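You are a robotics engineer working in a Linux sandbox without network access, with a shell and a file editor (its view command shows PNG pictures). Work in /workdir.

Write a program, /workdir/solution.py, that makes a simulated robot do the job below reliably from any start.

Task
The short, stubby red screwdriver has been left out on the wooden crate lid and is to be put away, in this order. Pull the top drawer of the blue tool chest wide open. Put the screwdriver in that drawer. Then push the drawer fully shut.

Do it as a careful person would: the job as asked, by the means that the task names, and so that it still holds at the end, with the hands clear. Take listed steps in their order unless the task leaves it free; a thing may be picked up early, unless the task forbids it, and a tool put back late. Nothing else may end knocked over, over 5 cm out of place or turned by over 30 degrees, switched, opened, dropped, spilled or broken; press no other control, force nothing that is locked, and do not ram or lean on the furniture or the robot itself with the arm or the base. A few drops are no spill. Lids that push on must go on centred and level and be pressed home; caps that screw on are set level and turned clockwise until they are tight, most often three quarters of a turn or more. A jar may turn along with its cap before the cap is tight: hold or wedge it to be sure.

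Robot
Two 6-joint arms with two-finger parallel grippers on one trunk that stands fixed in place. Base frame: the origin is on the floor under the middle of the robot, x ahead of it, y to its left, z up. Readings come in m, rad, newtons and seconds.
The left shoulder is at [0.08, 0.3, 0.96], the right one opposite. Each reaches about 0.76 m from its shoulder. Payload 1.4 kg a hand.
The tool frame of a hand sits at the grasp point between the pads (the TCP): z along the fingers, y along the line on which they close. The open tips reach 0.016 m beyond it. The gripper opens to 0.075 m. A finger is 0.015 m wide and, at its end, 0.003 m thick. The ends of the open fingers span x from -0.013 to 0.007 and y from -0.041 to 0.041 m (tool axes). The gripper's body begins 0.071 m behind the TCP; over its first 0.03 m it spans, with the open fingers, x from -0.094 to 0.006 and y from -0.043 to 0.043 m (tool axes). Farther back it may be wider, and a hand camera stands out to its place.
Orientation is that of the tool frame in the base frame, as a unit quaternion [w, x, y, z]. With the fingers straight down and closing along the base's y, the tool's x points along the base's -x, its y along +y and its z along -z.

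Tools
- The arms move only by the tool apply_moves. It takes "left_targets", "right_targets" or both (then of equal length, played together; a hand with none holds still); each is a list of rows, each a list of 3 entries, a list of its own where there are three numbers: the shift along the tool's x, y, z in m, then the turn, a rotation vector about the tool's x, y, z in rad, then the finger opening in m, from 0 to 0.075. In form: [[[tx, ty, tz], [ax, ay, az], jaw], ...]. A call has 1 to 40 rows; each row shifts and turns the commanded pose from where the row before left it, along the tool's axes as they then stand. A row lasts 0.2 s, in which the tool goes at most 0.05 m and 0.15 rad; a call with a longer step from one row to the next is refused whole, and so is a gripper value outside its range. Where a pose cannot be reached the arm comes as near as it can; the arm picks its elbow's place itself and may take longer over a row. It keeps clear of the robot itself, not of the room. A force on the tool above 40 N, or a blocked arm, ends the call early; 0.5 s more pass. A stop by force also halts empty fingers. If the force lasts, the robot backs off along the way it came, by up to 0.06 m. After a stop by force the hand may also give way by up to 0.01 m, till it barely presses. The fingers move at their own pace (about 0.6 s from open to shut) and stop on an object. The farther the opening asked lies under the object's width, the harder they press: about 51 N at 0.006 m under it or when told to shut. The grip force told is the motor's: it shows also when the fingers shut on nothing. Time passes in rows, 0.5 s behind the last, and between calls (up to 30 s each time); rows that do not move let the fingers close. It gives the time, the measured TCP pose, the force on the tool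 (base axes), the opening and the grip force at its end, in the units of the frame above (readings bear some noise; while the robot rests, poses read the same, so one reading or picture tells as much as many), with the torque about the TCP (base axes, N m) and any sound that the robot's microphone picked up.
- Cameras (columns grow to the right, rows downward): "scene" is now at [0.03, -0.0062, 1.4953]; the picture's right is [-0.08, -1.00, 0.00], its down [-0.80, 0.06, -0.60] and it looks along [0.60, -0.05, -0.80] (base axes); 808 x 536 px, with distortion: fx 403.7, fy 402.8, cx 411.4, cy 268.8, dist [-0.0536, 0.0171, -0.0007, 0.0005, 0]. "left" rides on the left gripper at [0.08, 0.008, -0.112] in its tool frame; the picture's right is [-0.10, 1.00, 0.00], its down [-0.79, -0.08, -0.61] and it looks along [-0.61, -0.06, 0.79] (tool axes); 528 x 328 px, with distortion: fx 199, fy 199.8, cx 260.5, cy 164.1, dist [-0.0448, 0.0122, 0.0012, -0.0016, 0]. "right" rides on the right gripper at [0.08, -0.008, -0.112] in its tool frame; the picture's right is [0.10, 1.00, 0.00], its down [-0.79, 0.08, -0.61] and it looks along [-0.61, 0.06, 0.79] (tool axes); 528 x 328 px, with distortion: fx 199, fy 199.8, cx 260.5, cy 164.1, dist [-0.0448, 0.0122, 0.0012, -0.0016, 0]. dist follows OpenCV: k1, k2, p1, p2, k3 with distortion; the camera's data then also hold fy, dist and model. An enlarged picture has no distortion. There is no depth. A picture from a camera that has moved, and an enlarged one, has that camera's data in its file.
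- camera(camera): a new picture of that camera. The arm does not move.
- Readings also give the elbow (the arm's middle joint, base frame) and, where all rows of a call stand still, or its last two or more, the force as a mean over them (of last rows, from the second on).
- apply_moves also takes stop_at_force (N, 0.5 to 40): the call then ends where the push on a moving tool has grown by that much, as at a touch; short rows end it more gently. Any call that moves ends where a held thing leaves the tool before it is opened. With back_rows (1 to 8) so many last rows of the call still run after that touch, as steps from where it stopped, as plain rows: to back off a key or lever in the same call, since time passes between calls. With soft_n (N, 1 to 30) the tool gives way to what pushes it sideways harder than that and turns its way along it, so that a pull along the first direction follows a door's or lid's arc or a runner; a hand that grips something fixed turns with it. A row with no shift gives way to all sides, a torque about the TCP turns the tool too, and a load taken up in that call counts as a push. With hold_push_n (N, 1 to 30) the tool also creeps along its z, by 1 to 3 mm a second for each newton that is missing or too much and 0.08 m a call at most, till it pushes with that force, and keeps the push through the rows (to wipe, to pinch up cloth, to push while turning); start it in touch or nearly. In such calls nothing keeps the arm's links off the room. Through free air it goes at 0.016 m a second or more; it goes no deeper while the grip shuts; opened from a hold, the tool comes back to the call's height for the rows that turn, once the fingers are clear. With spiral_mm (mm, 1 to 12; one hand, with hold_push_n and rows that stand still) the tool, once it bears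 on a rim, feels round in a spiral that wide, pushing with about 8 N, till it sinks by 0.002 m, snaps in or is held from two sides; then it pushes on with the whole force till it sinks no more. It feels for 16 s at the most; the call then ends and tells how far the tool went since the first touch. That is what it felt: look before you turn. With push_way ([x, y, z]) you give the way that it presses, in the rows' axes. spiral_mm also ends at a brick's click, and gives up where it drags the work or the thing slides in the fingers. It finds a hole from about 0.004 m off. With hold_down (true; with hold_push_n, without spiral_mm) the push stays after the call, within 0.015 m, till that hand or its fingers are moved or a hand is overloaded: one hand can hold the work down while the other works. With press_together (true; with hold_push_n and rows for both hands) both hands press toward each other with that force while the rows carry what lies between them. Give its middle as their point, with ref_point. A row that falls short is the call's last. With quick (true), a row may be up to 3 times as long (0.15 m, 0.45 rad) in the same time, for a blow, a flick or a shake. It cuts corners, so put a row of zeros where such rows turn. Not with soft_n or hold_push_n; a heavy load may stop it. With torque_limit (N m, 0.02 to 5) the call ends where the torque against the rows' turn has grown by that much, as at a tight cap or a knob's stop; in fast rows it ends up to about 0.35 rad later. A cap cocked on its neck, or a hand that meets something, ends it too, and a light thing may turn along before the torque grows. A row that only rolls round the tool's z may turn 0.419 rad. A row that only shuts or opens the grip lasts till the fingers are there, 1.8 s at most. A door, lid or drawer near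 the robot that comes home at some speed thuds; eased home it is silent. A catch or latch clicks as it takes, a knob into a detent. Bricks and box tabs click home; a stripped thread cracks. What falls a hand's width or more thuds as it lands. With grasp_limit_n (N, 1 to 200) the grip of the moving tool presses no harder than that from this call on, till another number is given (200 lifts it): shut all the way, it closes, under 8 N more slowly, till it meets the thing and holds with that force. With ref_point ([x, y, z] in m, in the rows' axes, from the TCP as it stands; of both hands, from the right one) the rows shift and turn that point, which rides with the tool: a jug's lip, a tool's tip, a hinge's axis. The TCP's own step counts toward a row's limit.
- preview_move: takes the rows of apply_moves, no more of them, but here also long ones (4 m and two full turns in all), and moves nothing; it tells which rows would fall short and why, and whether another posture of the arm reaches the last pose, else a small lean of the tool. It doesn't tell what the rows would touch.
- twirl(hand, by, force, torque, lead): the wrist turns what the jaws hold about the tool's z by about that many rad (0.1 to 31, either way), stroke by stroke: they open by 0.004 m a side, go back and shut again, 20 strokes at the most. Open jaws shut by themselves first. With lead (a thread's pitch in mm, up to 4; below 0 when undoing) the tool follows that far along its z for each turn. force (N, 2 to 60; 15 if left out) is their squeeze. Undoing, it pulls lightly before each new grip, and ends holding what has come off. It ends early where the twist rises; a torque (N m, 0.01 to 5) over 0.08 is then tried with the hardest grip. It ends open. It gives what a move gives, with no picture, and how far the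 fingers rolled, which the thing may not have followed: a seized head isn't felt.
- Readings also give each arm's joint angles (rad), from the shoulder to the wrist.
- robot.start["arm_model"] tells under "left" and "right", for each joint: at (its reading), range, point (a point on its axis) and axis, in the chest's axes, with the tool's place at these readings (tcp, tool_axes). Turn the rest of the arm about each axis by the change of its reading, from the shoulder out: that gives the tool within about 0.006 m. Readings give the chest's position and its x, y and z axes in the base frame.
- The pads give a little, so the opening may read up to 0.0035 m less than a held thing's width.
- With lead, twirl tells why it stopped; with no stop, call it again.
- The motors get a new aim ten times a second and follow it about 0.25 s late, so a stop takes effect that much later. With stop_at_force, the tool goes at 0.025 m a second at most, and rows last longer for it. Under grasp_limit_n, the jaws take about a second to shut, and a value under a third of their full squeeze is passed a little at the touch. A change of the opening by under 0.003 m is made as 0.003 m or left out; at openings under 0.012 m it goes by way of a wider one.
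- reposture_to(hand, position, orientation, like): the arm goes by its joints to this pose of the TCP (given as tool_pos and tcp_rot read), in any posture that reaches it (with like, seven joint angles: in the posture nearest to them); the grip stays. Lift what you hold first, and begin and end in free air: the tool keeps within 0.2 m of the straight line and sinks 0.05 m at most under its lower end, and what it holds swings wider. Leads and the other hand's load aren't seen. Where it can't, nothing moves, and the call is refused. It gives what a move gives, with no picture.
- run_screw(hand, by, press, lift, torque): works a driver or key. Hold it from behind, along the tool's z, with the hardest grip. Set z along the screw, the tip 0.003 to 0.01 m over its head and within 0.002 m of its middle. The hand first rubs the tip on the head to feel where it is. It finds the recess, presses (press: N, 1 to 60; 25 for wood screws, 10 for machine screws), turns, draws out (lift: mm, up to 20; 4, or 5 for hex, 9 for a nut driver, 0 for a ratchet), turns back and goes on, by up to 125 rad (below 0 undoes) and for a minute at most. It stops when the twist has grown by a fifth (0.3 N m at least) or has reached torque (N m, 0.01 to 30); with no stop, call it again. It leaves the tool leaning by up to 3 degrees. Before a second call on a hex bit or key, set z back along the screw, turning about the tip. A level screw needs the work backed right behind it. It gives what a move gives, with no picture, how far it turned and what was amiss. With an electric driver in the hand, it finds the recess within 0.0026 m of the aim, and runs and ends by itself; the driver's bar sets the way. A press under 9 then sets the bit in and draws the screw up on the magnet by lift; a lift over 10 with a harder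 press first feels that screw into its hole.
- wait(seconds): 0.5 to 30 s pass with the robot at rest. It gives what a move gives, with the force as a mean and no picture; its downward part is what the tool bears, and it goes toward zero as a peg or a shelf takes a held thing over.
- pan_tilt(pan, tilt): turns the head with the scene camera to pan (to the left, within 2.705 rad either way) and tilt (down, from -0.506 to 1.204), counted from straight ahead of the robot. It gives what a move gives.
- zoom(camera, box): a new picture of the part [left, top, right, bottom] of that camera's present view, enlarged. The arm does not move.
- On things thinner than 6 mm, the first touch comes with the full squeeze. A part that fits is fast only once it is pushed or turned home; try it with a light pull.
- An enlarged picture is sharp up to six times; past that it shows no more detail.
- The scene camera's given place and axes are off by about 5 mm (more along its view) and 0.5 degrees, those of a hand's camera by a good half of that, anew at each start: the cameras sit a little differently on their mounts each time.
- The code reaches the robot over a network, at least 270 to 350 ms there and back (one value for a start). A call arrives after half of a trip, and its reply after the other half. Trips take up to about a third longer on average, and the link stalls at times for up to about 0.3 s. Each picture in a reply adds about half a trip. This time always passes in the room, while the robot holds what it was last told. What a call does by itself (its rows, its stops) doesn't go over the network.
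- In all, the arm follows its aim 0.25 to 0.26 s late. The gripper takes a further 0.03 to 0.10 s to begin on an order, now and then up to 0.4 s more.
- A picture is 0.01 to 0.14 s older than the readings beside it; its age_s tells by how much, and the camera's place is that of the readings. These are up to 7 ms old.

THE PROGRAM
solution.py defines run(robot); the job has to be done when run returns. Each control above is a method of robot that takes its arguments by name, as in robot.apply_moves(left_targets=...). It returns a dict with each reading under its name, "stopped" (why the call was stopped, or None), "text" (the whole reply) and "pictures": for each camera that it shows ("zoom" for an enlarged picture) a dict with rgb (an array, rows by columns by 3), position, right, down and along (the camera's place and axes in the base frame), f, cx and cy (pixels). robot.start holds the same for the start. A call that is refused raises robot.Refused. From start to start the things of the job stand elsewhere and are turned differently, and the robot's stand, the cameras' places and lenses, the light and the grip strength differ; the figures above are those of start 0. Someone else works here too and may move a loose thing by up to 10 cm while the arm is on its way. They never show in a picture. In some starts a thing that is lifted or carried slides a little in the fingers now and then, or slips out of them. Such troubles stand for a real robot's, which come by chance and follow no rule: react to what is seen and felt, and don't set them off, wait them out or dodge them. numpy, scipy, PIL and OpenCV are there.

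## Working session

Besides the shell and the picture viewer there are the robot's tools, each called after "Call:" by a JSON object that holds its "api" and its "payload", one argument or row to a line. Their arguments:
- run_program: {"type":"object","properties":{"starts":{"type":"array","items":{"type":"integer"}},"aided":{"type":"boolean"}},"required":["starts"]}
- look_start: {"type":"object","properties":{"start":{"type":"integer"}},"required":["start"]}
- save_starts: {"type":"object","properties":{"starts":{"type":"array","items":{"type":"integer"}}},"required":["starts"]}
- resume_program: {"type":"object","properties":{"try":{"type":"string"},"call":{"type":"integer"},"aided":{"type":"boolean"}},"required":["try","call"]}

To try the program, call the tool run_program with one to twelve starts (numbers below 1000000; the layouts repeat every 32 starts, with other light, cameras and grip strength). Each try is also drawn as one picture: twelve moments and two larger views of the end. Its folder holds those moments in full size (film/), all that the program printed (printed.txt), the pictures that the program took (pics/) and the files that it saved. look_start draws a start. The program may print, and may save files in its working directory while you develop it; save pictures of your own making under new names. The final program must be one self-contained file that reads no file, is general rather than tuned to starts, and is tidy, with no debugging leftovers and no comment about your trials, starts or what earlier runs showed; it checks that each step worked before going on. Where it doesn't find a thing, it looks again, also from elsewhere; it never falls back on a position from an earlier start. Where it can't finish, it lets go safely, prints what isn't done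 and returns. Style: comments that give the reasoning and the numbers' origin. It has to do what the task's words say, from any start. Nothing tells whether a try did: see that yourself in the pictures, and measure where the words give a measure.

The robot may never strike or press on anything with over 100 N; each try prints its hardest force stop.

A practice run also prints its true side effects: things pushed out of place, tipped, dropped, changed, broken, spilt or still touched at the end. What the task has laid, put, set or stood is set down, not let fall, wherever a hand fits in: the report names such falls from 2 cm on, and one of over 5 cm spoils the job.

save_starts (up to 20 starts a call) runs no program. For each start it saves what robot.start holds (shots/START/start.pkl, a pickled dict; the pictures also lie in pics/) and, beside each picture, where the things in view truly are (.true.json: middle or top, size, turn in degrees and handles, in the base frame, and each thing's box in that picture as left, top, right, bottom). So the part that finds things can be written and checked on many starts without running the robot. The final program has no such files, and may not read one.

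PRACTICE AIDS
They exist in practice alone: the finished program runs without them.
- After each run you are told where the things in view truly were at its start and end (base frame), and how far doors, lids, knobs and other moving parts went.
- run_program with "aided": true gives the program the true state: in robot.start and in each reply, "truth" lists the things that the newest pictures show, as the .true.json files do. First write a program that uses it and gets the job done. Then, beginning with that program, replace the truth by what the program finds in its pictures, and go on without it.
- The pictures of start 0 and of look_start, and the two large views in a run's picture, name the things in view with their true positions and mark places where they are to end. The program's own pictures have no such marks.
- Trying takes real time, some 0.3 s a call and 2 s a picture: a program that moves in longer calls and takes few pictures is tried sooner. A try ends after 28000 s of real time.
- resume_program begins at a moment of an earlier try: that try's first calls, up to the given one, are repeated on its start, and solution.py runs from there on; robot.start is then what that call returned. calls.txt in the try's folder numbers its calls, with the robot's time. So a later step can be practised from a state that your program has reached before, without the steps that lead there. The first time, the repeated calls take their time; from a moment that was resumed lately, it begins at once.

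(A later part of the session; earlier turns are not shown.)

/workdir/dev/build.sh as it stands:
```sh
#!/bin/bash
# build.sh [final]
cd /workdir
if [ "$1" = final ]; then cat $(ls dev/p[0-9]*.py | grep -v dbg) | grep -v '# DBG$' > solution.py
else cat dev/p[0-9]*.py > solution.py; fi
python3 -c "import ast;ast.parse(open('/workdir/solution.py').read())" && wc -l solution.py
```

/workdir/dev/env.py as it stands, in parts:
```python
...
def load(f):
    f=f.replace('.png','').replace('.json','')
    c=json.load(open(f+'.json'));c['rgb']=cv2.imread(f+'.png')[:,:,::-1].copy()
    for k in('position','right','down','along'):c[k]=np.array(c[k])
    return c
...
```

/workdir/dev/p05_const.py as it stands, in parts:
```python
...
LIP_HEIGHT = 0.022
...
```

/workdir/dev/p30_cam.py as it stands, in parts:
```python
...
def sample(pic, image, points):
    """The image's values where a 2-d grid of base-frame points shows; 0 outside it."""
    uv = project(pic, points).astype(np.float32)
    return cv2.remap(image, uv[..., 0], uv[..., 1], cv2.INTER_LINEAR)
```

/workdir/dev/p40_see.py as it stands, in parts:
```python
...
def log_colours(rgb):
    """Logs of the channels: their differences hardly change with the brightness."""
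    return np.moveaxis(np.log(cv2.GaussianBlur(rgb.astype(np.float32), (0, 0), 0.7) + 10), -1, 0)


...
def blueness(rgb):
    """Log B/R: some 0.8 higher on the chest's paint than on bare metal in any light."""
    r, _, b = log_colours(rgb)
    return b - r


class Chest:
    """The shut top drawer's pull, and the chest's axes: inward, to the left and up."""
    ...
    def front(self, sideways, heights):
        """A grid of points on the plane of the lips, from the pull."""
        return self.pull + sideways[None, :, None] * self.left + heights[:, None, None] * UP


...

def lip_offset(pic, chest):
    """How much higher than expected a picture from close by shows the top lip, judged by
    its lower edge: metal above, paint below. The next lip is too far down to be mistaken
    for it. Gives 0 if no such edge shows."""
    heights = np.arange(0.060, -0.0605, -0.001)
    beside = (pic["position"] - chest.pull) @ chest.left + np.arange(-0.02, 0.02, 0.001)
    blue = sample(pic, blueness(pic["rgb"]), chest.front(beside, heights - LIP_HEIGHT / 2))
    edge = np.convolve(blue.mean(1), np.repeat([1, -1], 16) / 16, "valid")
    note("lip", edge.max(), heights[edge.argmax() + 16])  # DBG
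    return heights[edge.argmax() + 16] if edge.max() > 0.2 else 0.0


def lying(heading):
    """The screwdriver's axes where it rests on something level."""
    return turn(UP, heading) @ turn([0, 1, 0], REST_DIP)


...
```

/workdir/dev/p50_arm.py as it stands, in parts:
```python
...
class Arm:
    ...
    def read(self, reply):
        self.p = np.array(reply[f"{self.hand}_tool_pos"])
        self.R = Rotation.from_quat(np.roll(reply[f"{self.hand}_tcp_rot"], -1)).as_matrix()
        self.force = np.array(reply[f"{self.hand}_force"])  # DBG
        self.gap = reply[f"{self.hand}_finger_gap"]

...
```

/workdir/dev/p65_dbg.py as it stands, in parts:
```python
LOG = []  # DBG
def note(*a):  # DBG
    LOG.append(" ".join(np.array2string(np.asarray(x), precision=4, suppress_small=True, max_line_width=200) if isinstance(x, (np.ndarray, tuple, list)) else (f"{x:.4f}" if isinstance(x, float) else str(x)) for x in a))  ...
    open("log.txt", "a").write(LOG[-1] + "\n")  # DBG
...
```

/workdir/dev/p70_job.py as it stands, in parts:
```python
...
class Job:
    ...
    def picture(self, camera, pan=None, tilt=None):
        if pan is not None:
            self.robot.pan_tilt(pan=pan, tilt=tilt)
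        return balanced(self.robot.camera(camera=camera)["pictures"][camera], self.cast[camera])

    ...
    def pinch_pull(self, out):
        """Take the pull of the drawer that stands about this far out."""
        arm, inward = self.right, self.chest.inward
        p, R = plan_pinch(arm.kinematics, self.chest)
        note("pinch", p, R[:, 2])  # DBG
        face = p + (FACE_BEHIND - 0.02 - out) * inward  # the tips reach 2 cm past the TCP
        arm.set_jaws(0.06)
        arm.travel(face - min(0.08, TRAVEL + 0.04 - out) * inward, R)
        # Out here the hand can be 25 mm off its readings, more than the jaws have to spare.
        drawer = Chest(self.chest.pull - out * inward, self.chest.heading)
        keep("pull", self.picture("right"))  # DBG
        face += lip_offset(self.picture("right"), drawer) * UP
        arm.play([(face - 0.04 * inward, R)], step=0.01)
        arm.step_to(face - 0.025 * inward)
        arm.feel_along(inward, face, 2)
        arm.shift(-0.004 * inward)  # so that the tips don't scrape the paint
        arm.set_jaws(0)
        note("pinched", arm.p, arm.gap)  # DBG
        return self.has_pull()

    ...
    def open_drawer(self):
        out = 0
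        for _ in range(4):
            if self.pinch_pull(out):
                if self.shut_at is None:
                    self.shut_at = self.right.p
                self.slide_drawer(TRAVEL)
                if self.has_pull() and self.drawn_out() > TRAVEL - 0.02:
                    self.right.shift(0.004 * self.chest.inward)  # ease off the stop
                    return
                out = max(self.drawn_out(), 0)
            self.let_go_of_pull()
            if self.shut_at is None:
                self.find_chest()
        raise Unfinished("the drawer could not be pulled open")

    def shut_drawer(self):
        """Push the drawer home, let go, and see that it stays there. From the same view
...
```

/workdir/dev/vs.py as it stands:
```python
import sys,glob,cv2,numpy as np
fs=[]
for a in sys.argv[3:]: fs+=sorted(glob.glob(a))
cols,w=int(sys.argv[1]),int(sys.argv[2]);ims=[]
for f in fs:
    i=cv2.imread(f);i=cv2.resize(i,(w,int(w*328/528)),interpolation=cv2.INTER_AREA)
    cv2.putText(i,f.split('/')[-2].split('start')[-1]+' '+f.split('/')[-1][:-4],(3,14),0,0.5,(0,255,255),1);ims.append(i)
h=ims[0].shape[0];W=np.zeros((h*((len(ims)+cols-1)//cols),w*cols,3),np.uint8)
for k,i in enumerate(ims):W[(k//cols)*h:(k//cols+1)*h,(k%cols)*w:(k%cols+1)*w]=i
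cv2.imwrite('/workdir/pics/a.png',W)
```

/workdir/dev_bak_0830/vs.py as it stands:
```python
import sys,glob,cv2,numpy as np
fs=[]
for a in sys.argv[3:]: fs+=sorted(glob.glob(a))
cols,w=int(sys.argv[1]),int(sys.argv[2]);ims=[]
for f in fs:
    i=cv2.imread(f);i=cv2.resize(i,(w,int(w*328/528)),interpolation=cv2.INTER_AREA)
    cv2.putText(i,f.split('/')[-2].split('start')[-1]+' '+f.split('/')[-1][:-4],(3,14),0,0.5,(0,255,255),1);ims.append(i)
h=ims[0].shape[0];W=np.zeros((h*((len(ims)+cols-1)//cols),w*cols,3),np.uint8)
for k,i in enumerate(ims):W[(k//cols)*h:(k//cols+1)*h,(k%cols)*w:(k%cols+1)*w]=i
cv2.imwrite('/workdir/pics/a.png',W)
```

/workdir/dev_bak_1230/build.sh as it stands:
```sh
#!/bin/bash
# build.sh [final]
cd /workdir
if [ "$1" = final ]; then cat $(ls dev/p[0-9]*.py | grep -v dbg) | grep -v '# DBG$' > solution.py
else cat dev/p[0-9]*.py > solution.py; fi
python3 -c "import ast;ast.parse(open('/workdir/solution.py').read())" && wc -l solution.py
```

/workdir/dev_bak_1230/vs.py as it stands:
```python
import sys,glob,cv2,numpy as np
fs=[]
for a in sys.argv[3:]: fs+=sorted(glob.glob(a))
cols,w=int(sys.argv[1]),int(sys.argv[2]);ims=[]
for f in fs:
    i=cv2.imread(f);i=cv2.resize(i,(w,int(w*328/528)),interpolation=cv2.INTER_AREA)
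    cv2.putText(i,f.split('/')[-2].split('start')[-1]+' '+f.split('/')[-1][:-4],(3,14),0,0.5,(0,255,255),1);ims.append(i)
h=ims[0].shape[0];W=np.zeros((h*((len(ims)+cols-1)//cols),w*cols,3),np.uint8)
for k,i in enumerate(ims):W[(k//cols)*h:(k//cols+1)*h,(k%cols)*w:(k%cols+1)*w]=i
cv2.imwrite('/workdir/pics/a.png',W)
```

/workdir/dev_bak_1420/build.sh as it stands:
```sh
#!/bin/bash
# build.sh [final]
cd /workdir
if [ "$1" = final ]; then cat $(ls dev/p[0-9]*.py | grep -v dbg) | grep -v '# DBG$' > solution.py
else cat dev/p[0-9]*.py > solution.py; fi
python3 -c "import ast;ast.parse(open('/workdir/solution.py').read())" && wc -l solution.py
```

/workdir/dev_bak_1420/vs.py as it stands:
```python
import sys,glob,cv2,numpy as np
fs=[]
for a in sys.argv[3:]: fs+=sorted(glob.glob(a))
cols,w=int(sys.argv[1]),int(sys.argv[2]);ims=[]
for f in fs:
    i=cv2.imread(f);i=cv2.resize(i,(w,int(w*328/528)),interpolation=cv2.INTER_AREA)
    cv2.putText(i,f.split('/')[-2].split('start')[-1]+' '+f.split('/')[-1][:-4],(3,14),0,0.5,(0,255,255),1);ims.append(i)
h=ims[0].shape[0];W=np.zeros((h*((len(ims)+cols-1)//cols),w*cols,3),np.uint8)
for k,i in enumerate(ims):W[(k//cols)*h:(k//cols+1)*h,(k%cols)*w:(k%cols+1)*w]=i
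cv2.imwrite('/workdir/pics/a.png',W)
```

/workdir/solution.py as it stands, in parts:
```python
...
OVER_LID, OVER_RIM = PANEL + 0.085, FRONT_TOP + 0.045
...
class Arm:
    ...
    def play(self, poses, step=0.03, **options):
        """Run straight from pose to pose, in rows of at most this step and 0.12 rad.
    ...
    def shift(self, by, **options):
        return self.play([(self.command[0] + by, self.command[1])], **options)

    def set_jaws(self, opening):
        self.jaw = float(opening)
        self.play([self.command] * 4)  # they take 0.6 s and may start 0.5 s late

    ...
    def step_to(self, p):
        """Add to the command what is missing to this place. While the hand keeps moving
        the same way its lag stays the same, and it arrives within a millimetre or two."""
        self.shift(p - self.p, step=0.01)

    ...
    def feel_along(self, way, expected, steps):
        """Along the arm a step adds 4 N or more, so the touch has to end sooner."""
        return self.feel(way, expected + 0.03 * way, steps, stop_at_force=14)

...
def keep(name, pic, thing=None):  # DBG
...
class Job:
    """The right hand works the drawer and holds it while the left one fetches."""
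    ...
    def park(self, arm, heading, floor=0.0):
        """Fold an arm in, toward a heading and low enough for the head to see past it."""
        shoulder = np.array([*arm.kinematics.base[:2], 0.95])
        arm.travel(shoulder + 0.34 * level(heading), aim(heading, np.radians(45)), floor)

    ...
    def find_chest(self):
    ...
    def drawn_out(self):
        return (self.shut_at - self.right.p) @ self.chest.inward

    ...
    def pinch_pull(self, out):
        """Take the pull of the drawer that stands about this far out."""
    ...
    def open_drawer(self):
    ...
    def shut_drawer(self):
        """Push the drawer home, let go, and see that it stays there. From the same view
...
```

Call:
{"api": "run_program", "payload": {
  "starts": [275,264,141,262]
}}

```text
start 275: the program ran to its end; ended at 42 s after 24 calls; force stops 0; side effects: tool chest drawer6 is still touched; picture: runs/029_start275/film.png
truly, at the start (base frame, m): top tool chest drawer middle [0.961, -0.21, 0.872], slid to 0.0 (shut 0.0, open 0.375); stubby screwdriver middle [0.69, 0.412, 0.816], turned 44.0 degrees
truly, at the end (base frame, m): top tool chest drawer middle [0.961, -0.21, 0.872], slid to 0.0003 (shut 0.0, open 0.375); stubby screwdriver middle [0.69, 0.412, 0.816], turned 44.0 degrees; nut driver middle [0.885, -0.212, 0.975], turned -91.0 degrees; second tool chest drawer middle [0.961, -0.21, 0.779], slid to 0.0 (shut 0.0, open 0.375); spirit level middle [1.018, -0.288, 0.986], turned -93.0 degrees; 13 mm ratchet socket middle [0.913, -0.46, 0.974], turned -83.0 degrees; third tool chest drawer middle [0.961, -0.21, 0.685], slid to 0.0 (shut 0.0, open 0.375); tape measure middle [1.138, -0.134, 0.993], turned -97.0 degrees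; fourth tool chest drawer middle [0.961, -0.21, 0.592], slid to 0.0 (shut 0.0, open 0.375); brass hex plug middle [1.17, -0.244, 1.149], turned -90.0 degrees; ratchet middle [1.246, -0.224, 0.976], turned -86.0 degrees
truly, parts that move: top tool chest drawer slides from 0 (shut) to 375 (open) mm: 0 at the start, 0 to 0.3 on the way, 0.3 at the end; second tool chest drawer slides from 0 (shut) to 375 (open) mm: 0 at the start, 0 to 0 on the way, 0 at the end; third tool chest drawer slides from 0 (shut) to 375 (open) mm: 0 at the start, 0 to 0 on the way, 0 at the end; fourth tool chest drawer slides from 0 (shut) to 375 (open) mm: 0 at the start, 0 to 0 on the way, 0 at the end
True lip 0.3348 0.0260 [ 0.7913 -0.2331  0.9391] 0.029

start 264: the program ran to its end; ended at 44 s after 29 calls; force stops 0; side effects: none; picture: runs/029_start264/film.png
truly, at the start (base frame, m): top tool chest drawer middle [0.911, -0.26, 0.872], slid to 0.0 (shut 0.0, open 0.375); stubby screwdriver middle [0.639, 0.349, 0.816], turned -125.0 degrees; bronze bush middle [0.8, 0.4, 0.832], slid to 0.0 (shut 0.0, open 0.012); rod gland middle [0.8, 0.4, 0.815], turned -90.0 degrees
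truly, at the end (base frame, m): top tool chest drawer middle [0.911, -0.26, 0.872], slid to 0.0 (shut 0.0, open 0.375); stubby screwdriver middle [0.639, 0.349, 0.816], turned -125.0 degrees; nut driver middle [0.835, -0.262, 0.975], turned -91.0 degrees; second tool chest drawer middle [0.911, -0.26, 0.779], slid to 0.0 (shut 0.0, open 0.375); spirit level middle [0.968, -0.338, 0.986], turned -93.0 degrees; tape measure middle [1.088, -0.184, 0.993], turned -97.0 degrees; third tool chest drawer middle [0.911, -0.26, 0.685], slid to 0.0 (shut 0.0, open 0.375); 13 mm ratchet socket middle [0.863, -0.51, 0.974], turned -83.0 degrees; fourth tool chest drawer middle [0.911, -0.26, 0.592], slid to 0.0 (shut 0.0, open 0.375)
truly, parts that move: top tool chest drawer slides from 0 (shut) to 375 (open) mm: 0 at the start, 0 to 0 on the way, 0 at the end; bronze bush slides from 0 (shut) to 12 (open) mm: 0 at the start, 0 to 0 on the way, 0 at the end; second tool chest drawer slides from 0 (shut) to 375 (open) mm: 0 at the start, 0 to 0 on the way, 0 at the end; third tool chest drawer slides from 0 (shut) to 375 (open) mm: 0 at the start, 0 to 0 on the way, 0 at the end; fourth tool chest drawer slides from 0 (shut) to 375 (open) mm: 0 at the start, 0 to 0 on the way, 0 at the end; bottom left parts cabinet drawer slides from 0 (shut) to 125 (open) mm: 0 at the start, 0 to 0 on the way, 0 at the end
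False lip 0.4467 0.0410 [ 0.7714 -0.1571  0.9493] 0.0

start 141: the program ran to its end; ended at 33 s after 18 calls; force stops 0; side effects: tool chest drawer6 is still touched; picture: runs/029_start141/film.png
truly, at the start (base frame, m): top tool chest drawer middle [0.961, -0.26, 0.872], slid to 0.0 (shut 0.0, open 0.375); stubby screwdriver middle [0.7, 0.32, 0.816], turned 8.0 degrees
truly, at the end (base frame, m): top tool chest drawer middle [0.961, -0.26, 0.872], slid to 0.0003 (shut 0.0, open 0.375); stubby screwdriver middle [0.7, 0.32, 0.816], turned 8.0 degrees; nut driver middle [0.885, -0.262, 0.975], turned -91.0 degrees; second tool chest drawer middle [0.961, -0.26, 0.779], slid to 0.0 (shut 0.0, open 0.375); spirit level middle [1.018, -0.338, 0.986], turned -93.0 degrees; 13 mm ratchet socket middle [0.913, -0.51, 0.974], turned -83.0 degrees; third tool chest drawer middle [0.961, -0.26, 0.685], slid to 0.0 (shut 0.0, open 0.375); tape measure middle [1.138, -0.184, 0.993], turned -97.0 degrees; fourth tool chest drawer middle [0.961, -0.26, 0.592], slid to 0.0 (shut 0.0, open 0.375); ratchet middle [1.246, -0.274, 0.976], turned -86.0 degrees
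truly, parts that move: top tool chest drawer slides from 0 (shut) to 375 (open) mm: 0 at the start, 0 to 0.3 on the way, 0.3 at the end; second tool chest drawer slides from 0 (shut) to 375 (open) mm: 0 at the start, 0 to 0 on the way, 0 at the end; third tool chest drawer slides from 0 (shut) to 375 (open) mm: 0 at the start, 0 to 0 on the way, 0 at the end; fourth tool chest drawer slides from 0 (shut) to 375 (open) mm: 0 at the start, 0 to 0 on the way, 0 at the end
True lip 0.0440 -0.0130 [ 0.7985 -0.2671  0.9327] 0.0282

start 262: the program ran to its end; ended at 46 s after 29 calls; force stops 0; side effects: tool chest drawer6 is still touched; picture: runs/029_start262/film.png
truly, at the start (base frame, m): top tool chest drawer middle [0.961, -0.36, 0.872], slid to 0.0 (shut 0.0, open 0.375); adjustable spanner middle [0.64, 0.647, 0.808], turned -65.0 degrees; steel parts dish middle [0.78, 0.517, 0.821], turned -90.0 degrees
truly, at the end (base frame, m): top tool chest drawer middle [0.961, -0.36, 0.872], slid to -0.0 (shut 0.0, open 0.375); stubby screwdriver middle [0.624, 0.438, 0.816], turned 97.0 degrees; nut driver middle [0.885, -0.362, 0.975], turned -91.0 degrees; second tool chest drawer middle [0.961, -0.36, 0.779], slid to 0.0 (shut 0.0, open 0.375); spirit level middle [1.018, -0.438, 0.986], turned -93.0 degrees; 13 mm ratchet socket middle [0.913, -0.61, 0.974], turned -83.0 degrees; third tool chest drawer middle [0.961, -0.36, 0.685], slid to 0.0 (shut 0.0, open 0.375); tape measure middle [1.138, -0.284, 0.993], turned -97.0 degrees; fourth tool chest drawer middle [0.961, -0.36, 0.592], slid to 0.0 (shut 0.0, open 0.375); brass hex plug middle [1.17, -0.394, 1.149], turned -90.0 degrees; adjustable spanner middle [0.64,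 0.647, 0.808], turned -65.0 degrees; ratchet middle [1.246, -0.374, 0.976], turned -86.0 degrees
truly, parts that move: top tool chest drawer slides from 0 (shut) to 375 (open) mm: 0 at the start, 0 to 0 on the way, -0 at the end; second tool chest drawer slides from 0 (shut) to 375 (open) mm: 0 at the start, 0 to 0 on the way, 0 at the end; third tool chest drawer slides from 0 (shut) to 375 (open) mm: 0 at the start, 0 to 0 on the way, 0 at the end; fourth tool chest drawer slides from 0 (shut) to 375 (open) mm: 0 at the start, 0 to 0 on the way, 0 at the end
True lip 0.0517 -0.0410 [ 0.8202 -0.3991  0.9025] 0.0281
```

```bash
cd /workdir; python3 dev/vs.py 2 800 'runs/029_start*/v*_pull.png'
```

```text
(no output)
```

View /workdir/pics/a.png

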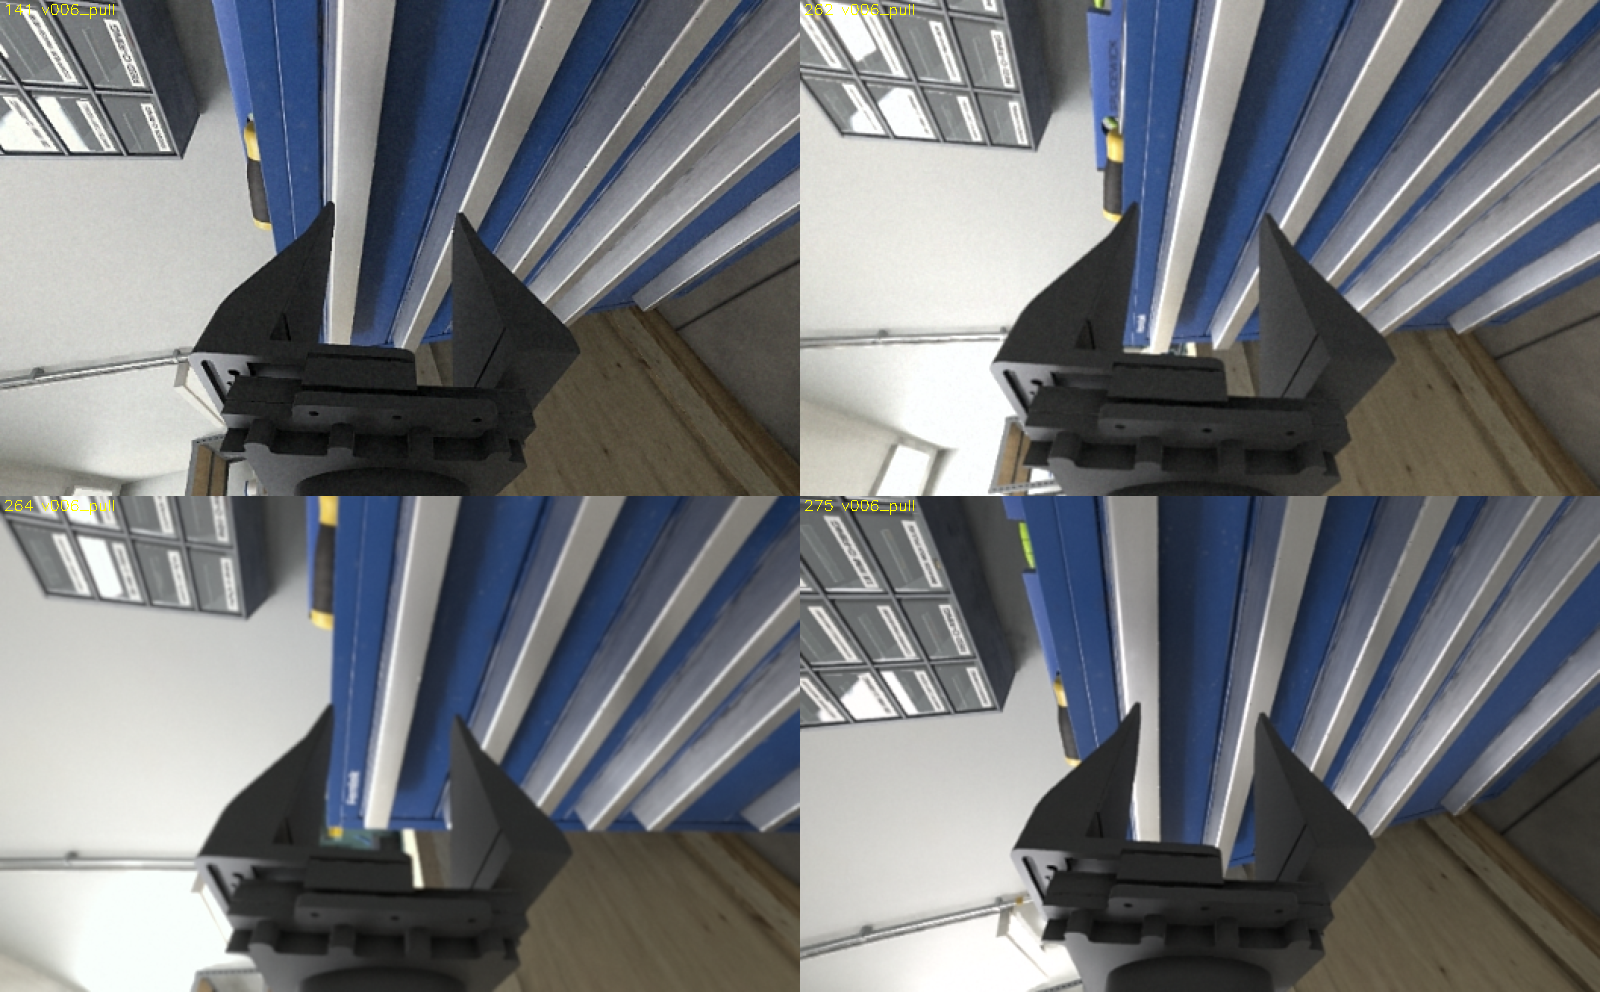

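```bash
cd /workdir; python3 - <<'E'
p='dev/p40_see.py'
s=open(p).read()
old=s[s.index("def lip_offset("):s.index("def lying(heading)")]
new='''def lip_offset(pic, chest):
    """How much higher than expected the right hand, just before it, sees the top lip; 0 if
    it doesn't. The lip's lower edge has metal above and paint below. The next lip's is too
    far down to be in the search, but the chest's top against the wall may look the same."""
    heights = np.arange(-0.060, 0.0605, 0.001)
    # The camera is 8 cm to the right of the fingers, and looks toward them.
    beside = (pic["position"] - chest.pull) @ chest.left + np.arange(0.03, 0.07, 0.001)
    blue = sample(pic, blueness(pic["rgb"]), chest.front(beside, heights - LIP_HEIGHT / 2))
    edge = np.correlate(blue.mean(1), np.repeat([1, -1], 16) / 16)
    low = np.argmax(edge > 0.6 * edge.max())
    note("lip", edge.max(), heights[low + edge[low:low + 16].argmax() + 16])  # DBG
    return heights[low + edge[low:low + 16].argmax() + 16] if edge.max() > 0.3 else 0.0


'''
s=s.replace(old,new)
open(p,'w').write(s)
E
dev/build.sh; cat > dev/t45.py <<'E'
import sys,glob,pickle,re,os; sys.path.insert(0,'/workdir')
import numpy as np, solution as S
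os.chdir('/tmp')
def nums(s): return np.array([float(x) for x in re.findall(r'-?\d+\.?\d*(?:e-?\d+)?',s)])
for r in sys.argv[1:]:
  for d in sorted(glob.glob(f'/workdir/runs/{r}_start*')):
    L=open(d+'/log.txt').read().split('\n')
    c=nums([l for l in L if l.startswith('chest')][0])
    pic=pickle.load(open(sorted(glob.glob(d+'/v*_pull.pkl'))[0],'rb'))
    o=S.lip_offset(pic,S.Chest(np.array([c[0],c[1],S.PULL_HEIGHT]),c[3]))
    pz=nums([l for l in L if l.startswith('pinched')][0])
    print(d[-12:],S.LOG[-1],'pinched',round((pz[2]-0.916)*1000),pz[3])
E
python3 dev/t45.py 029
```

```text
1256 solution.py
029_start141 lip 0.5041 0.0160 pinched 17 0.0282
029_start262 lip 0.5027 -0.0180 pinched -14 0.0281
029_start264 lip 0.8140 0.0450 pinched 33 0.0
029_start275 lip 0.4738 0.0260 pinched 23 0.029
```

```bash
cd /workdir; python3 - <<'E'
p='dev/p40_see.py'
s=open(p).read()
old=s[s.index("    low = np.argmax(edge > 0.6"):s.index("def lying(heading)")]
new='''    strong = np.flatnonzero(edge > 0.25)  # half of what the lip gives
    note("lip", np.round(edge[::4], 1))  # DBG
    if len(strong) == 0:
        return 0.0
    return heights[16 + strong[0] + edge[strong[0]:strong[0] + 16].argmax()]


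'''
s=s.replace(old,new)
open(p,'w').write(s)
E
dev/build.sh; sed -i "s/print(d\[-12:\],S.LOG\[-1\],/print(d[-12:],S.LOG[-1],round(o*1000),/" dev/t45.py; python3 dev/t45.py 029
```

```text
1258 solution.py
029_start141 lip [-0.2 -0.3 -0.4 -0.5 -0.4 -0.3 -0.1  0.1  0.2  0.3  0.3  0.2  0.3  0.3  0.4  0.5  0.4  0.3  0.1 -0.1 -0.2 -0.4 -0.6] 7 pinched 17 0.0282
029_start262 lip [ 0.1  0.2  0.2  0.3  0.3  0.4  0.5  0.5  0.3  0.2 -0.  -0.2 -0.4 -0.6 -0.7 -0.7 -0.5 -0.3 -0.1  0.2  0.2  0.3  0.3] -18 pinched -14 0.0281
029_start264 lip [ 0.   0.2  0.3  0.3  0.3  0.4  0.4  0.4  0.4  0.3  0.1 -0.1 -0.3 -0.5 -0.7 -0.7 -0.5 -0.3 -0.1  0.1  0.3  0.6  0.8] -21 pinched 33 0.0
029_start275 lip [-0.2 -0.2 -0.2 -0.3 -0.4 -0.5 -0.5 -0.4 -0.2 -0.   0.1  0.2  0.2  0.2  0.2  0.3  0.3  0.4  0.4  0.3  0.1 -0.1 -0.4] 26 pinched 23 0.029
```

```bash
cd /workdir; python3 - <<'E'
p='dev/p40_see.py'
s=open(p).read()
old=s[s.index("def lip_offset("):s.index("def lying(heading)")]
new='''def lip_offset(pic, chest):
    """How much higher than expected the right hand, just before it, sees the top lip; 0 if
    it doesn't. Its lower edge has bright metal above and paint, with little red, below. The
    next lip is too far down to be in the search, but the wall over the chest is not."""
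    heights = np.arange(-0.055, 0.0555, 0.001)
    # The camera is 8 cm to the right of the fingers, and looks toward them.
    beside = (pic["position"] - chest.pull) @ chest.left + np.arange(0.03, 0.07, 0.001)
    red = sample(pic, log_colours(pic["rgb"])[0], chest.front(beside, heights - LIP_HEIGHT / 2))
    edge = np.correlate(red.mean(1), np.repeat([-1, 1], 10) / 10)
    strong = np.flatnonzero(edge > 0.7)  # half of what the lip gives
    note("lip", np.round(edge[::4], 1))  # DBG
    if len(strong) == 0:
        return 0.0
    return heights[10 + strong[0] + edge[strong[0]:strong[0] + 10].argmax()]


'''
s=s.replace(old,new)
open(p,'w').write(s)
E
dev/build.sh; python3 dev/t45.py 029
```

```text
1258 solution.py
029_start141 lip [-0.1 -0.2 -0.4 -0.5 -0.1 -0.   0.  -0.  -0.1 -0.2 -0.2 -0.1 -0.  -0.   0.5  1.1  1.1  0.6  0.1  0.2  0.1 -0.1 -0.8] 17 pinched 17 0.0282
029_start262 lip [-0.1 -0.1 -0.1 -0.1 -0.1  0.2  0.8  1.2  0.8  0.3  0.1  0.1 -0.2 -0.7 -0.9 -0.8 -0.3  0.   0.1  0.1  0.   0.3  0.5] -17 pinched -14 0.0281
029_start264 lip [-0.  -0.1 -0.1 -0.2 -0.1 -0.1  0.2  0.8  1.2  0.8  0.3  0.2  0.1 -0.3 -0.9 -1.  -0.5 -0.1  0.1  0.  -0.1  0.2  0.6] -13 pinched 33 0.0
029_start275 lip [-0.  -0.2 -0.5 -0.3 -0.3 -0.5 -0.6 -0.2 -0.  -0.1 -0.1 -0.1 -0.1 -0.1 -0.1 -0.1  0.2  0.8  1.3  0.8  0.3  0.1  0. ] 27 pinched 23 0.029
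```

```bash
cd /workdir; sed -i 's/edge > 0.7)  # half/edge > 0.6)  # half/; s/note("lip", np.round(edge\[::4\], 1))/note("lip", edge.max(), len(strong) and heights[10 + strong[0] + edge[strong[0]:strong[0] + 10].argmax()])/' dev/p40_see.py; cat > dev/x_repinch.py <<'E'


def run(robot):
    """Test only: open, let go, take the open drawer again and shut it."""
    job = Job(robot)
    job.park(job.left, 1.05, OVER_LID)
    job.find_chest()
    job.open_drawer()
    job.right.set_jaws(0.06)
    job.right.shift(-0.03 * job.chest.inward)
    out = job.drawn_out() - 0.03
    job.pinch_pull(out)
    job.shut_drawer()
    print([l for l in LOG if l.startswith(("lip", "pinched"))])
E
dev/build.sh; cat dev/x_repinch.py >> solution.py
```

```text
1258 solution.py
```

Call:
{"api": "run_program", "payload": {
  "starts": [275,264]
}}

```text
start 275: the program crashed; ended at 258 s after 174 calls; force stops 0; side effects: none; picture: runs/030_start275/film.png
truly, at the start (base frame, m): top tool chest drawer middle [0.961, -0.21, 0.872], slid to 0.0 (shut 0.0, open 0.375); stubby screwdriver middle [0.69, 0.412, 0.816], turned 44.0 degrees
truly, at the end (base frame, m): top tool chest drawer middle [0.687, -0.21, 0.872], slid to 0.2741 (shut 0.0, open 0.375); stubby screwdriver middle [0.69, 0.412, 0.816], turned 44.0 degrees; top tool chest drawer inside top [0.777, -0.21, 0.852], turned -90.0 degrees
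truly, parts that move: top tool chest drawer slides from 0 (shut) to 375 (open) mm: 0 at the start, 0 to 375 on the way, 274.1 at the end; second tool chest drawer slides from 0 (shut) to 375 (open) mm: 0 at the start, 0 to 0 on the way, 0 at the end; third tool chest drawer slides from 0 (shut) to 375 (open) mm: 0 at the start, 0 to 0 on the way, 0 at the end; fourth tool chest drawer slides from 0 (shut) to 375 (open) mm: 0 at the start, 0 to 0 on the way, 0 at the end
Traceback (most recent call last):
  File "solution.py", line 1271, in run
    job.shut_drawer()
    ~~~~~~~~~~~~~~~^^
  File "solution.py", line 1021, in shut_drawer
    raise Unfinished("the drawer could not be pushed fully shut")
<run_path>.Unfinished: the drawer could not be pushed fully shut

start 264: the program ran to its end; ended at 120 s after 87 calls; force stops 0; side effects: none; picture: runs/030_start264/film.png
truly, at the start (base frame, m): top tool chest drawer middle [0.911, -0.26, 0.872], slid to 0.0 (shut 0.0, open 0.375); stubby screwdriver middle [0.639, 0.349, 0.816], turned -125.0 degrees; bronze bush middle [0.8, 0.4, 0.832], slid to 0.0 (shut 0.0, open 0.012); rod gland middle [0.8, 0.4, 0.815], turned -90.0 degrees
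truly, at the end (base frame, m): top tool chest drawer middle [0.911, -0.26, 0.872], slid to 0.0 (shut 0.0, open 0.375); stubby screwdriver middle [0.639, 0.349, 0.816], turned -125.0 degrees; nut driver middle [0.835, -0.262, 0.975], turned -91.0 degrees
truly, parts that move: top tool chest drawer slides from 0 (shut) to 375 (open) mm: 0 at the start, 0 to 375 on the way, 0 at the end; bronze bush slides from 0 (shut) to 12 (open) mm: 0 at the start, 0 to 0 on the way, 0 at the end; second tool chest drawer slides from 0 (shut) to 375 (open) mm: 0 at the start, 0 to 0 on the way, 0 at the end; third tool chest drawer slides from 0 (shut) to 375 (open) mm: 0 at the start, 0 to 0 on the way, 0 at the end; fourth tool chest drawer slides from 0 (shut) to 375 (open) mm: 0 at the start, 0 to 0 on the way, 0 at the end
['lip 1.2045 -0.0130', 'pinched [ 0.7762 -0.1568  0.9009] 0.0248', 'lip 1.1972 -0.0020', 'pinched [ 0.3945 -0.1647  0.9017] 0.0264']
```

```bash
cd /workdir; grep -v "^ *r t" runs/030_start275/log.txt | cut -c1-200; awk '/^drawer/{c++} c>=1' runs/030_start275/log.txt | cut -c1-200 | head -42; python3 dev/vs.py 2 700 'runs/030_start275/v*_pull.png'
```

```text
    l t5 p [0.2318 0.5941 0.9498] lag [-2.5  0.7  0.2] F [2.  0.8 0.9] gap 0.0750   
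chest [ 0.783  -0.2146  0.9289] 0.0018
pinch [ 0.783  -0.2346  0.916 ] [ 0.9781  0.0017 -0.2079]
lip 1.2660 0.0260
pinched [ 0.7911 -0.2335  0.9393] 0.0290
drawer 0.3778 0.0290
pinch [ 0.783  -0.2346  0.916 ] [ 0.9781  0.0017 -0.2079]
lip 1.2819 -0.0310
right joints allow a turn about the tool's z of: [2.094, 0.0]
che 
right joints allow a turn about the tool's z of: [2.094, 0.0]
che 
pinched [ 0.4418 -0.2333  0.9054] 0.0000
pinch [ 0.783  -0.2346  0.916 ] [ 0.9781  0.0017 -0.2079]
lip 1.3369 -0.0440
right joints allow a turn about the tool's z of: [2.269, 0.0]
che 
right joints allow a turn about the tool's z of: [2.793, 0.0]
ch 
pinched [ 0.4729 -0.2348  0.8842] 0.0000
shut check 0.3182 None
pinch [ 0.783  -0.2346  0.916 ] [ 0.9781  0.0017 -0.2079]
lip 1.2797 0.0220
pinched [ 0.5022 -0.2357  0.9347] 0.0367
shut check 0.2889 None
pinch [ 0.783  -0.2346  0.916 ] [ 0.9781  0.0017 -0.2079]
lip 1.2518 0.0180
pinched [ 0.5335 -0.2366  0.9348] 0.0363
shut check 0.2576 None
drawer 0.3778 0.0290
    r t58 p [ 0.4135 -0.2371  0.9341] lag [-7.1  3.9  8.8] F [ 9.6 -2.2 -0.5] gap 0.0290   
    r t60 p [ 0.4096 -0.2338  0.9345] lag [-3.2  0.6  8.4] F [ 1.4 -0.3 -3.6] gap 0.0598   
    r t62 p [ 0.3799 -0.234   0.93  ] lag [-3.5  0.8 12.9] F [ 5.   1.1 -5.2] gap 0.0598   
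pinch [ 0.783  -0.2346  0.916 ] [ 0.9781  0.0017 -0.2079]
    r t63 p [ 0.3795 -0.2339  0.9301] lag [-3.1  0.7 12.8] F [ 3.2  0.6 -3.3] gap 0.0598   
    r t66 p [ 0.3793 -0.2329  0.9082] lag [-3.3 -2.5  7.8] F [ 0.7 -0.5  2.2] gap 0.0598   
lip 1.2819 -0.0310
    r t68 p [ 0.379  -0.2329  0.906 ] lag [ -9.2  -2.5 -21. ] F [1.8 0.1 2.9] gap 0.0598  REACH out of reach, approached as far as the arm can: row 1 (row 1: joint 4 at its end (1 is at the shoulder);
right joints allow a turn about the tool's z of: [2.094, 0.0]
che 
    r t69 p [ 0.3792 -0.2348  0.9032] lag [  5.6  -0.5 -18.2] F [0.  1.3 4.2] gap 0.0598  REACH out of reach, approached as far as the arm can: row 1 (row 1: joint 4 at its end (1 is at the shoulder);
right joints allow a turn about the tool's z of: [2.094, 0.0]
che 
    r t70 p [ 0.3807 -0.2345  0.9032] lag [ 1.5 -0.3  0. ] F [-1.1  0.8 -2.3] gap 0.0598   
    r t72 p [ 0.384  -0.234   0.9043] lag [ 1.2 -0.8 -1.1] F [-3.5  0.   1.3] gap 0.0598   
    r t73 p [ 0.3848 -0.2345  0.9039] lag [ 3.4 -0.3 -0.7] F [-5.2  0.1  2.7] gap 0.0598   
    r t74 p [ 0.3874 -0.2344  0.9044] lag [ 3.8 -0.4 -1.2] F [-4.9  0.7 -1.3] gap 0.0598   
    r t75 p [ 0.391  -0.2341  0.9043] lag [ 3.2 -0.7 -1.1] F [-5.6  1.2  1.4] gap 0.0598   
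    r t76 p [ 0.3933 -0.234   0.9042] lag [ 3.9 -0.8 -1. ] F [-5.5 -0.4  1.6] gap 0.0598   
    r t77 p [ 0.3954 -0.2343  0.9042] lag [ 4.8 -0.5 -1. ] F [-6.3  0.2  4.3] gap 0.0598   
    r t78 p [ 0.3991 -0.234   0.9045] lag [ 4.1 -0.8 -1.3] F [-5.8 -0.9  3.3] gap 0.0598   
    r t79 p [ 0.4017 -0.234   0.9044] lag [ 4.5 -0.8 -1.2] F [-5.7 -0.4  3.3] gap 0.0598   
    r t80 p [ 0.4038 -0.2343  0.9045] lag [ 5.4 -0.4 -1.3] F [-5.1 -0.6  3.2] gap 0.0598   
    r t82 p [ 0.4073 -0.2338  0.9043] lag [ 4.9 -0.9 -1.1] F [-5.   0.8  2.5] gap 0.0598   
    r t83 p [ 0.4096 -0.2338  0.9045] lag [ 5.6 -0.9 -1.3] F [-5.8  1.2  2.9] gap 0.0598   
    r t84 p [ 0.4131 -0.2337  0.9043] lag [ 5.1 -1.  -1.1] F [-5.3  1.7  5.8] gap 0.0598   
    r t85 p [ 0.416  -0.2337  0.9046] lag [ 5.2 -1.  -1.4] F [-6.2  0.4  4.1] gap 0.0598   
    r t86 p [ 0.419  -0.2337  0.9047] lag [ 5.2 -1.  -1.5] F [-5.1  0.1  2.4] gap 0.0598   
    r t87 p [ 0.4218 -0.2337  0.9048] lag [ 5.4 -1.  -1.6] F [-5.7  0.2  2.1] gap 0.0598   
    r t88 p [ 0.426  -0.2338  0.9048] lag [ 4.2 -0.9 -1.6] F [-5.8  0.8  2. ] gap 0.0598   
    r t89 p [ 0.4291 -0.2337  0.9049] lag [ 4.1 -1.  -1.7] F [-4.6  0.2  3. ] gap 0.0598   
    r t90 p [ 0.4305 -0.2337  0.905 ] lag [ 5.7 -1.  -1.8] F [-8.3  1.   3.4] gap 0.0598   
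    r t92 p [ 0.4343 -0.2337  0.9051] lag [ 4.9 -1.  -1.9] F [-5.8  0.8  3.2] gap 0.0598   
    r t93 p [ 0.436  -0.2335  0.9052] lag [ 6.2 -1.2 -2. ] F [-5.5 -0.3  2.6] gap 0.0598   
    r t94 p [ 0.4395 -0.2333  0.9048] lag [ 5.7 -1.4 -1.6] F [-5.3  0.7  2.8] gap 0.0598   
    r t95 p [ 0.442  -0.2335  0.9051] lag [ 6.2 -1.2 -1.9] F [-5.5  0.7  2.7] gap 0.0598   
    r t96 p [ 0.4418 -0.2333  0.9052] lag [ 2.4 -1.4 -2. ] F [-0.7  1.3  1.6] gap 0.0598   
    r t98 p [ 0.4418 -0.2333  0.9054] lag [ 2.4 -1.4 -2.2] F [-1.3  0.3  0.9] gap 0.0000   
pinched [ 0.4418 -0.2333  0.9054] 0.0000
pinch [ 0.783  -0.2346  0.916 ] [ 0.9781  0.0017 -0.2079]
    r t101 p [ 0.4422 -0.2338  0.904 ] lag [ 2.  -0.9 -0.8] F [-1.2  1.6  0. ] gap 0.0601   
```

View /workdir/pics/a.png

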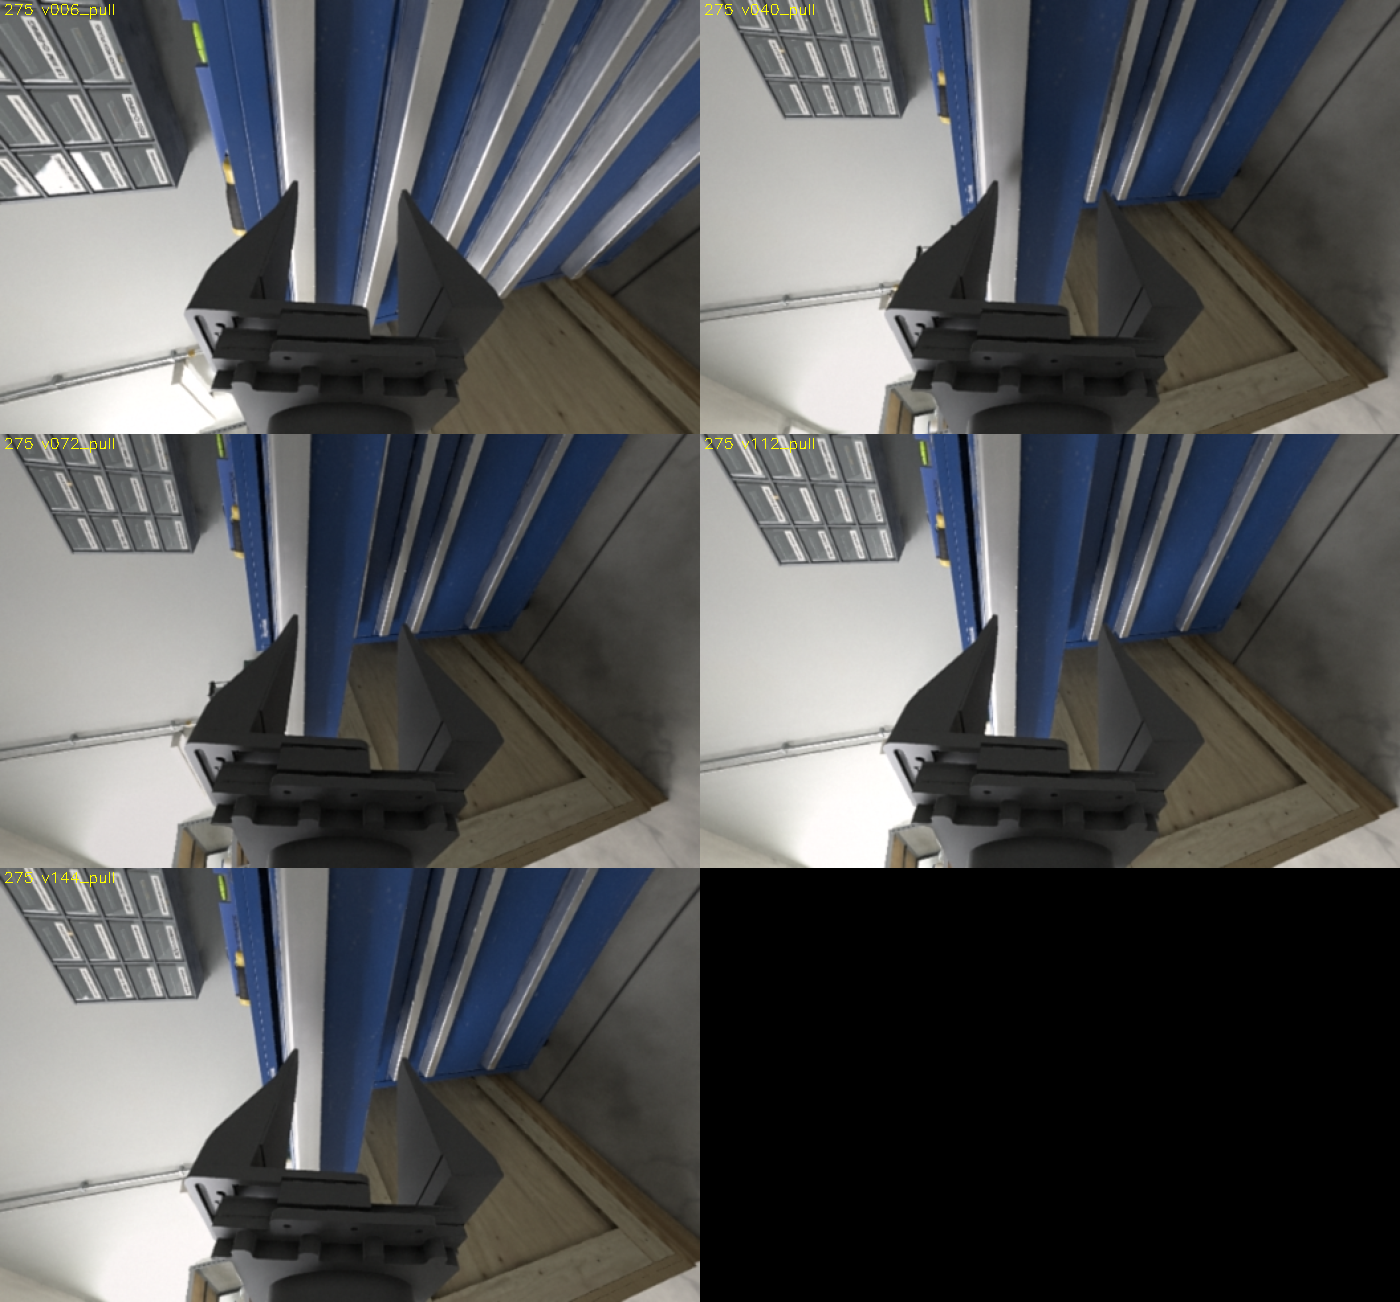

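```bash
cd /workdir; python3 - <<'E'
p='dev/p70_job.py'
s=open(p).read()
old=s[s.index("        # Out here the hand can be 25 mm off"):s.index("        arm.set_jaws(0)\n        note(\"pinched\"")]
new='''        if self.shut_at is None:
            # Out here the hand can be 25 mm off its readings: more than the jaws have to spare.
            keep("pull", self.picture("right"))  # DBG
            face[2] += lip_offset(self.picture("right"), self.chest)
        else:
            face[2] = self.shut_at[2]
        arm.play([(face - 0.04 * inward, R)], step=0.01)
        arm.step_to(face - 0.025 * inward)
        arm.feel_along(inward, face, 2)
        # The tips shouldn't scrape the paint. Over an open drawer the upper one meets
        # nothing, and leads the lower one by 12 mm.
        arm.shift((-0.016 if out > 0.012 else -0.004) * inward)
'''
s=s.replace(old,new)
open(p,'w').write(s)
E
sed -i 's/    job.shut_drawer()/    with suppress(Unfinished):\n        job.shut_drawer()/' dev/x_repinch.py
dev/build.sh; cat dev/x_repinch.py >> solution.py; sed -n '/def pinch_pull/,/def open_drawer/p' dev/p70_job.py
```

```text
1262 solution.py
    def pinch_pull(self, out):
        """Take the pull of the drawer that stands about this far out."""
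        arm, inward = self.right, self.chest.inward
        p, R = plan_pinch(arm.kinematics, self.chest)
        note("pinch", p, R[:, 2])  # DBG
        face = p + (FACE_BEHIND - 0.02 - out) * inward  # the tips reach 2 cm past the TCP
        arm.set_jaws(0.06)
        arm.travel(face - min(0.08, TRAVEL + 0.04 - out) * inward, R)
        if self.shut_at is None:
            # Out here the hand can be 25 mm off its readings: more than the jaws have to spare.
            keep("pull", self.picture("right"))  # DBG
            face[2] += lip_offset(self.picture("right"), self.chest)
        else:
            face[2] = self.shut_at[2]
        arm.play([(face - 0.04 * inward, R)], step=0.01)
        arm.step_to(face - 0.025 * inward)
        arm.feel_along(inward, face, 2)
        # The tips shouldn't scrape the paint. Over an open drawer the upper one meets
        # nothing, and leads the lower one by 12 mm.
        arm.shift((-0.016 if out > 0.012 else -0.004) * inward)
        arm.set_jaws(0)
        note("pinched", arm.p, arm.gap)  # DBG
        return self.has_pull()

    def let_go_of_pull(self):
        """Open the right hand and back off, as far as the arm can fold."""
        arm = self.right
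        arm.set_jaws(0.06)
        room = TRAVEL + 0.04 - (self.chest.pull - arm.p) @ self.chest.inward
        arm.shift(-np.clip(room, 0.04, 0.07) * self.chest.inward, step=0.01)

    def slide_drawer(self, out):
        """Move the pinched drawer to its stop, which is about this far out."""
        arm = self.right
        way = self.chest.inward * (1 if out < TRAVEL / 2 else -1)
        stop = self.shut_at - out * self.chest.inward
        for short in (0.05, 0.015):  # the runners take 5 to 15 N
            if self.has_pull() and (stop - arm.p) @ way > short:
                arm.shift(((stop - arm.p) @ way - short) * way, step=0.015)
        if self.has_pull():
            arm.feel_along(way, stop, 3)  # the runners can stick for one step
        note("drawer", self.drawn_out(), arm.gap)  # DBG

    def open_drawer(self):
```

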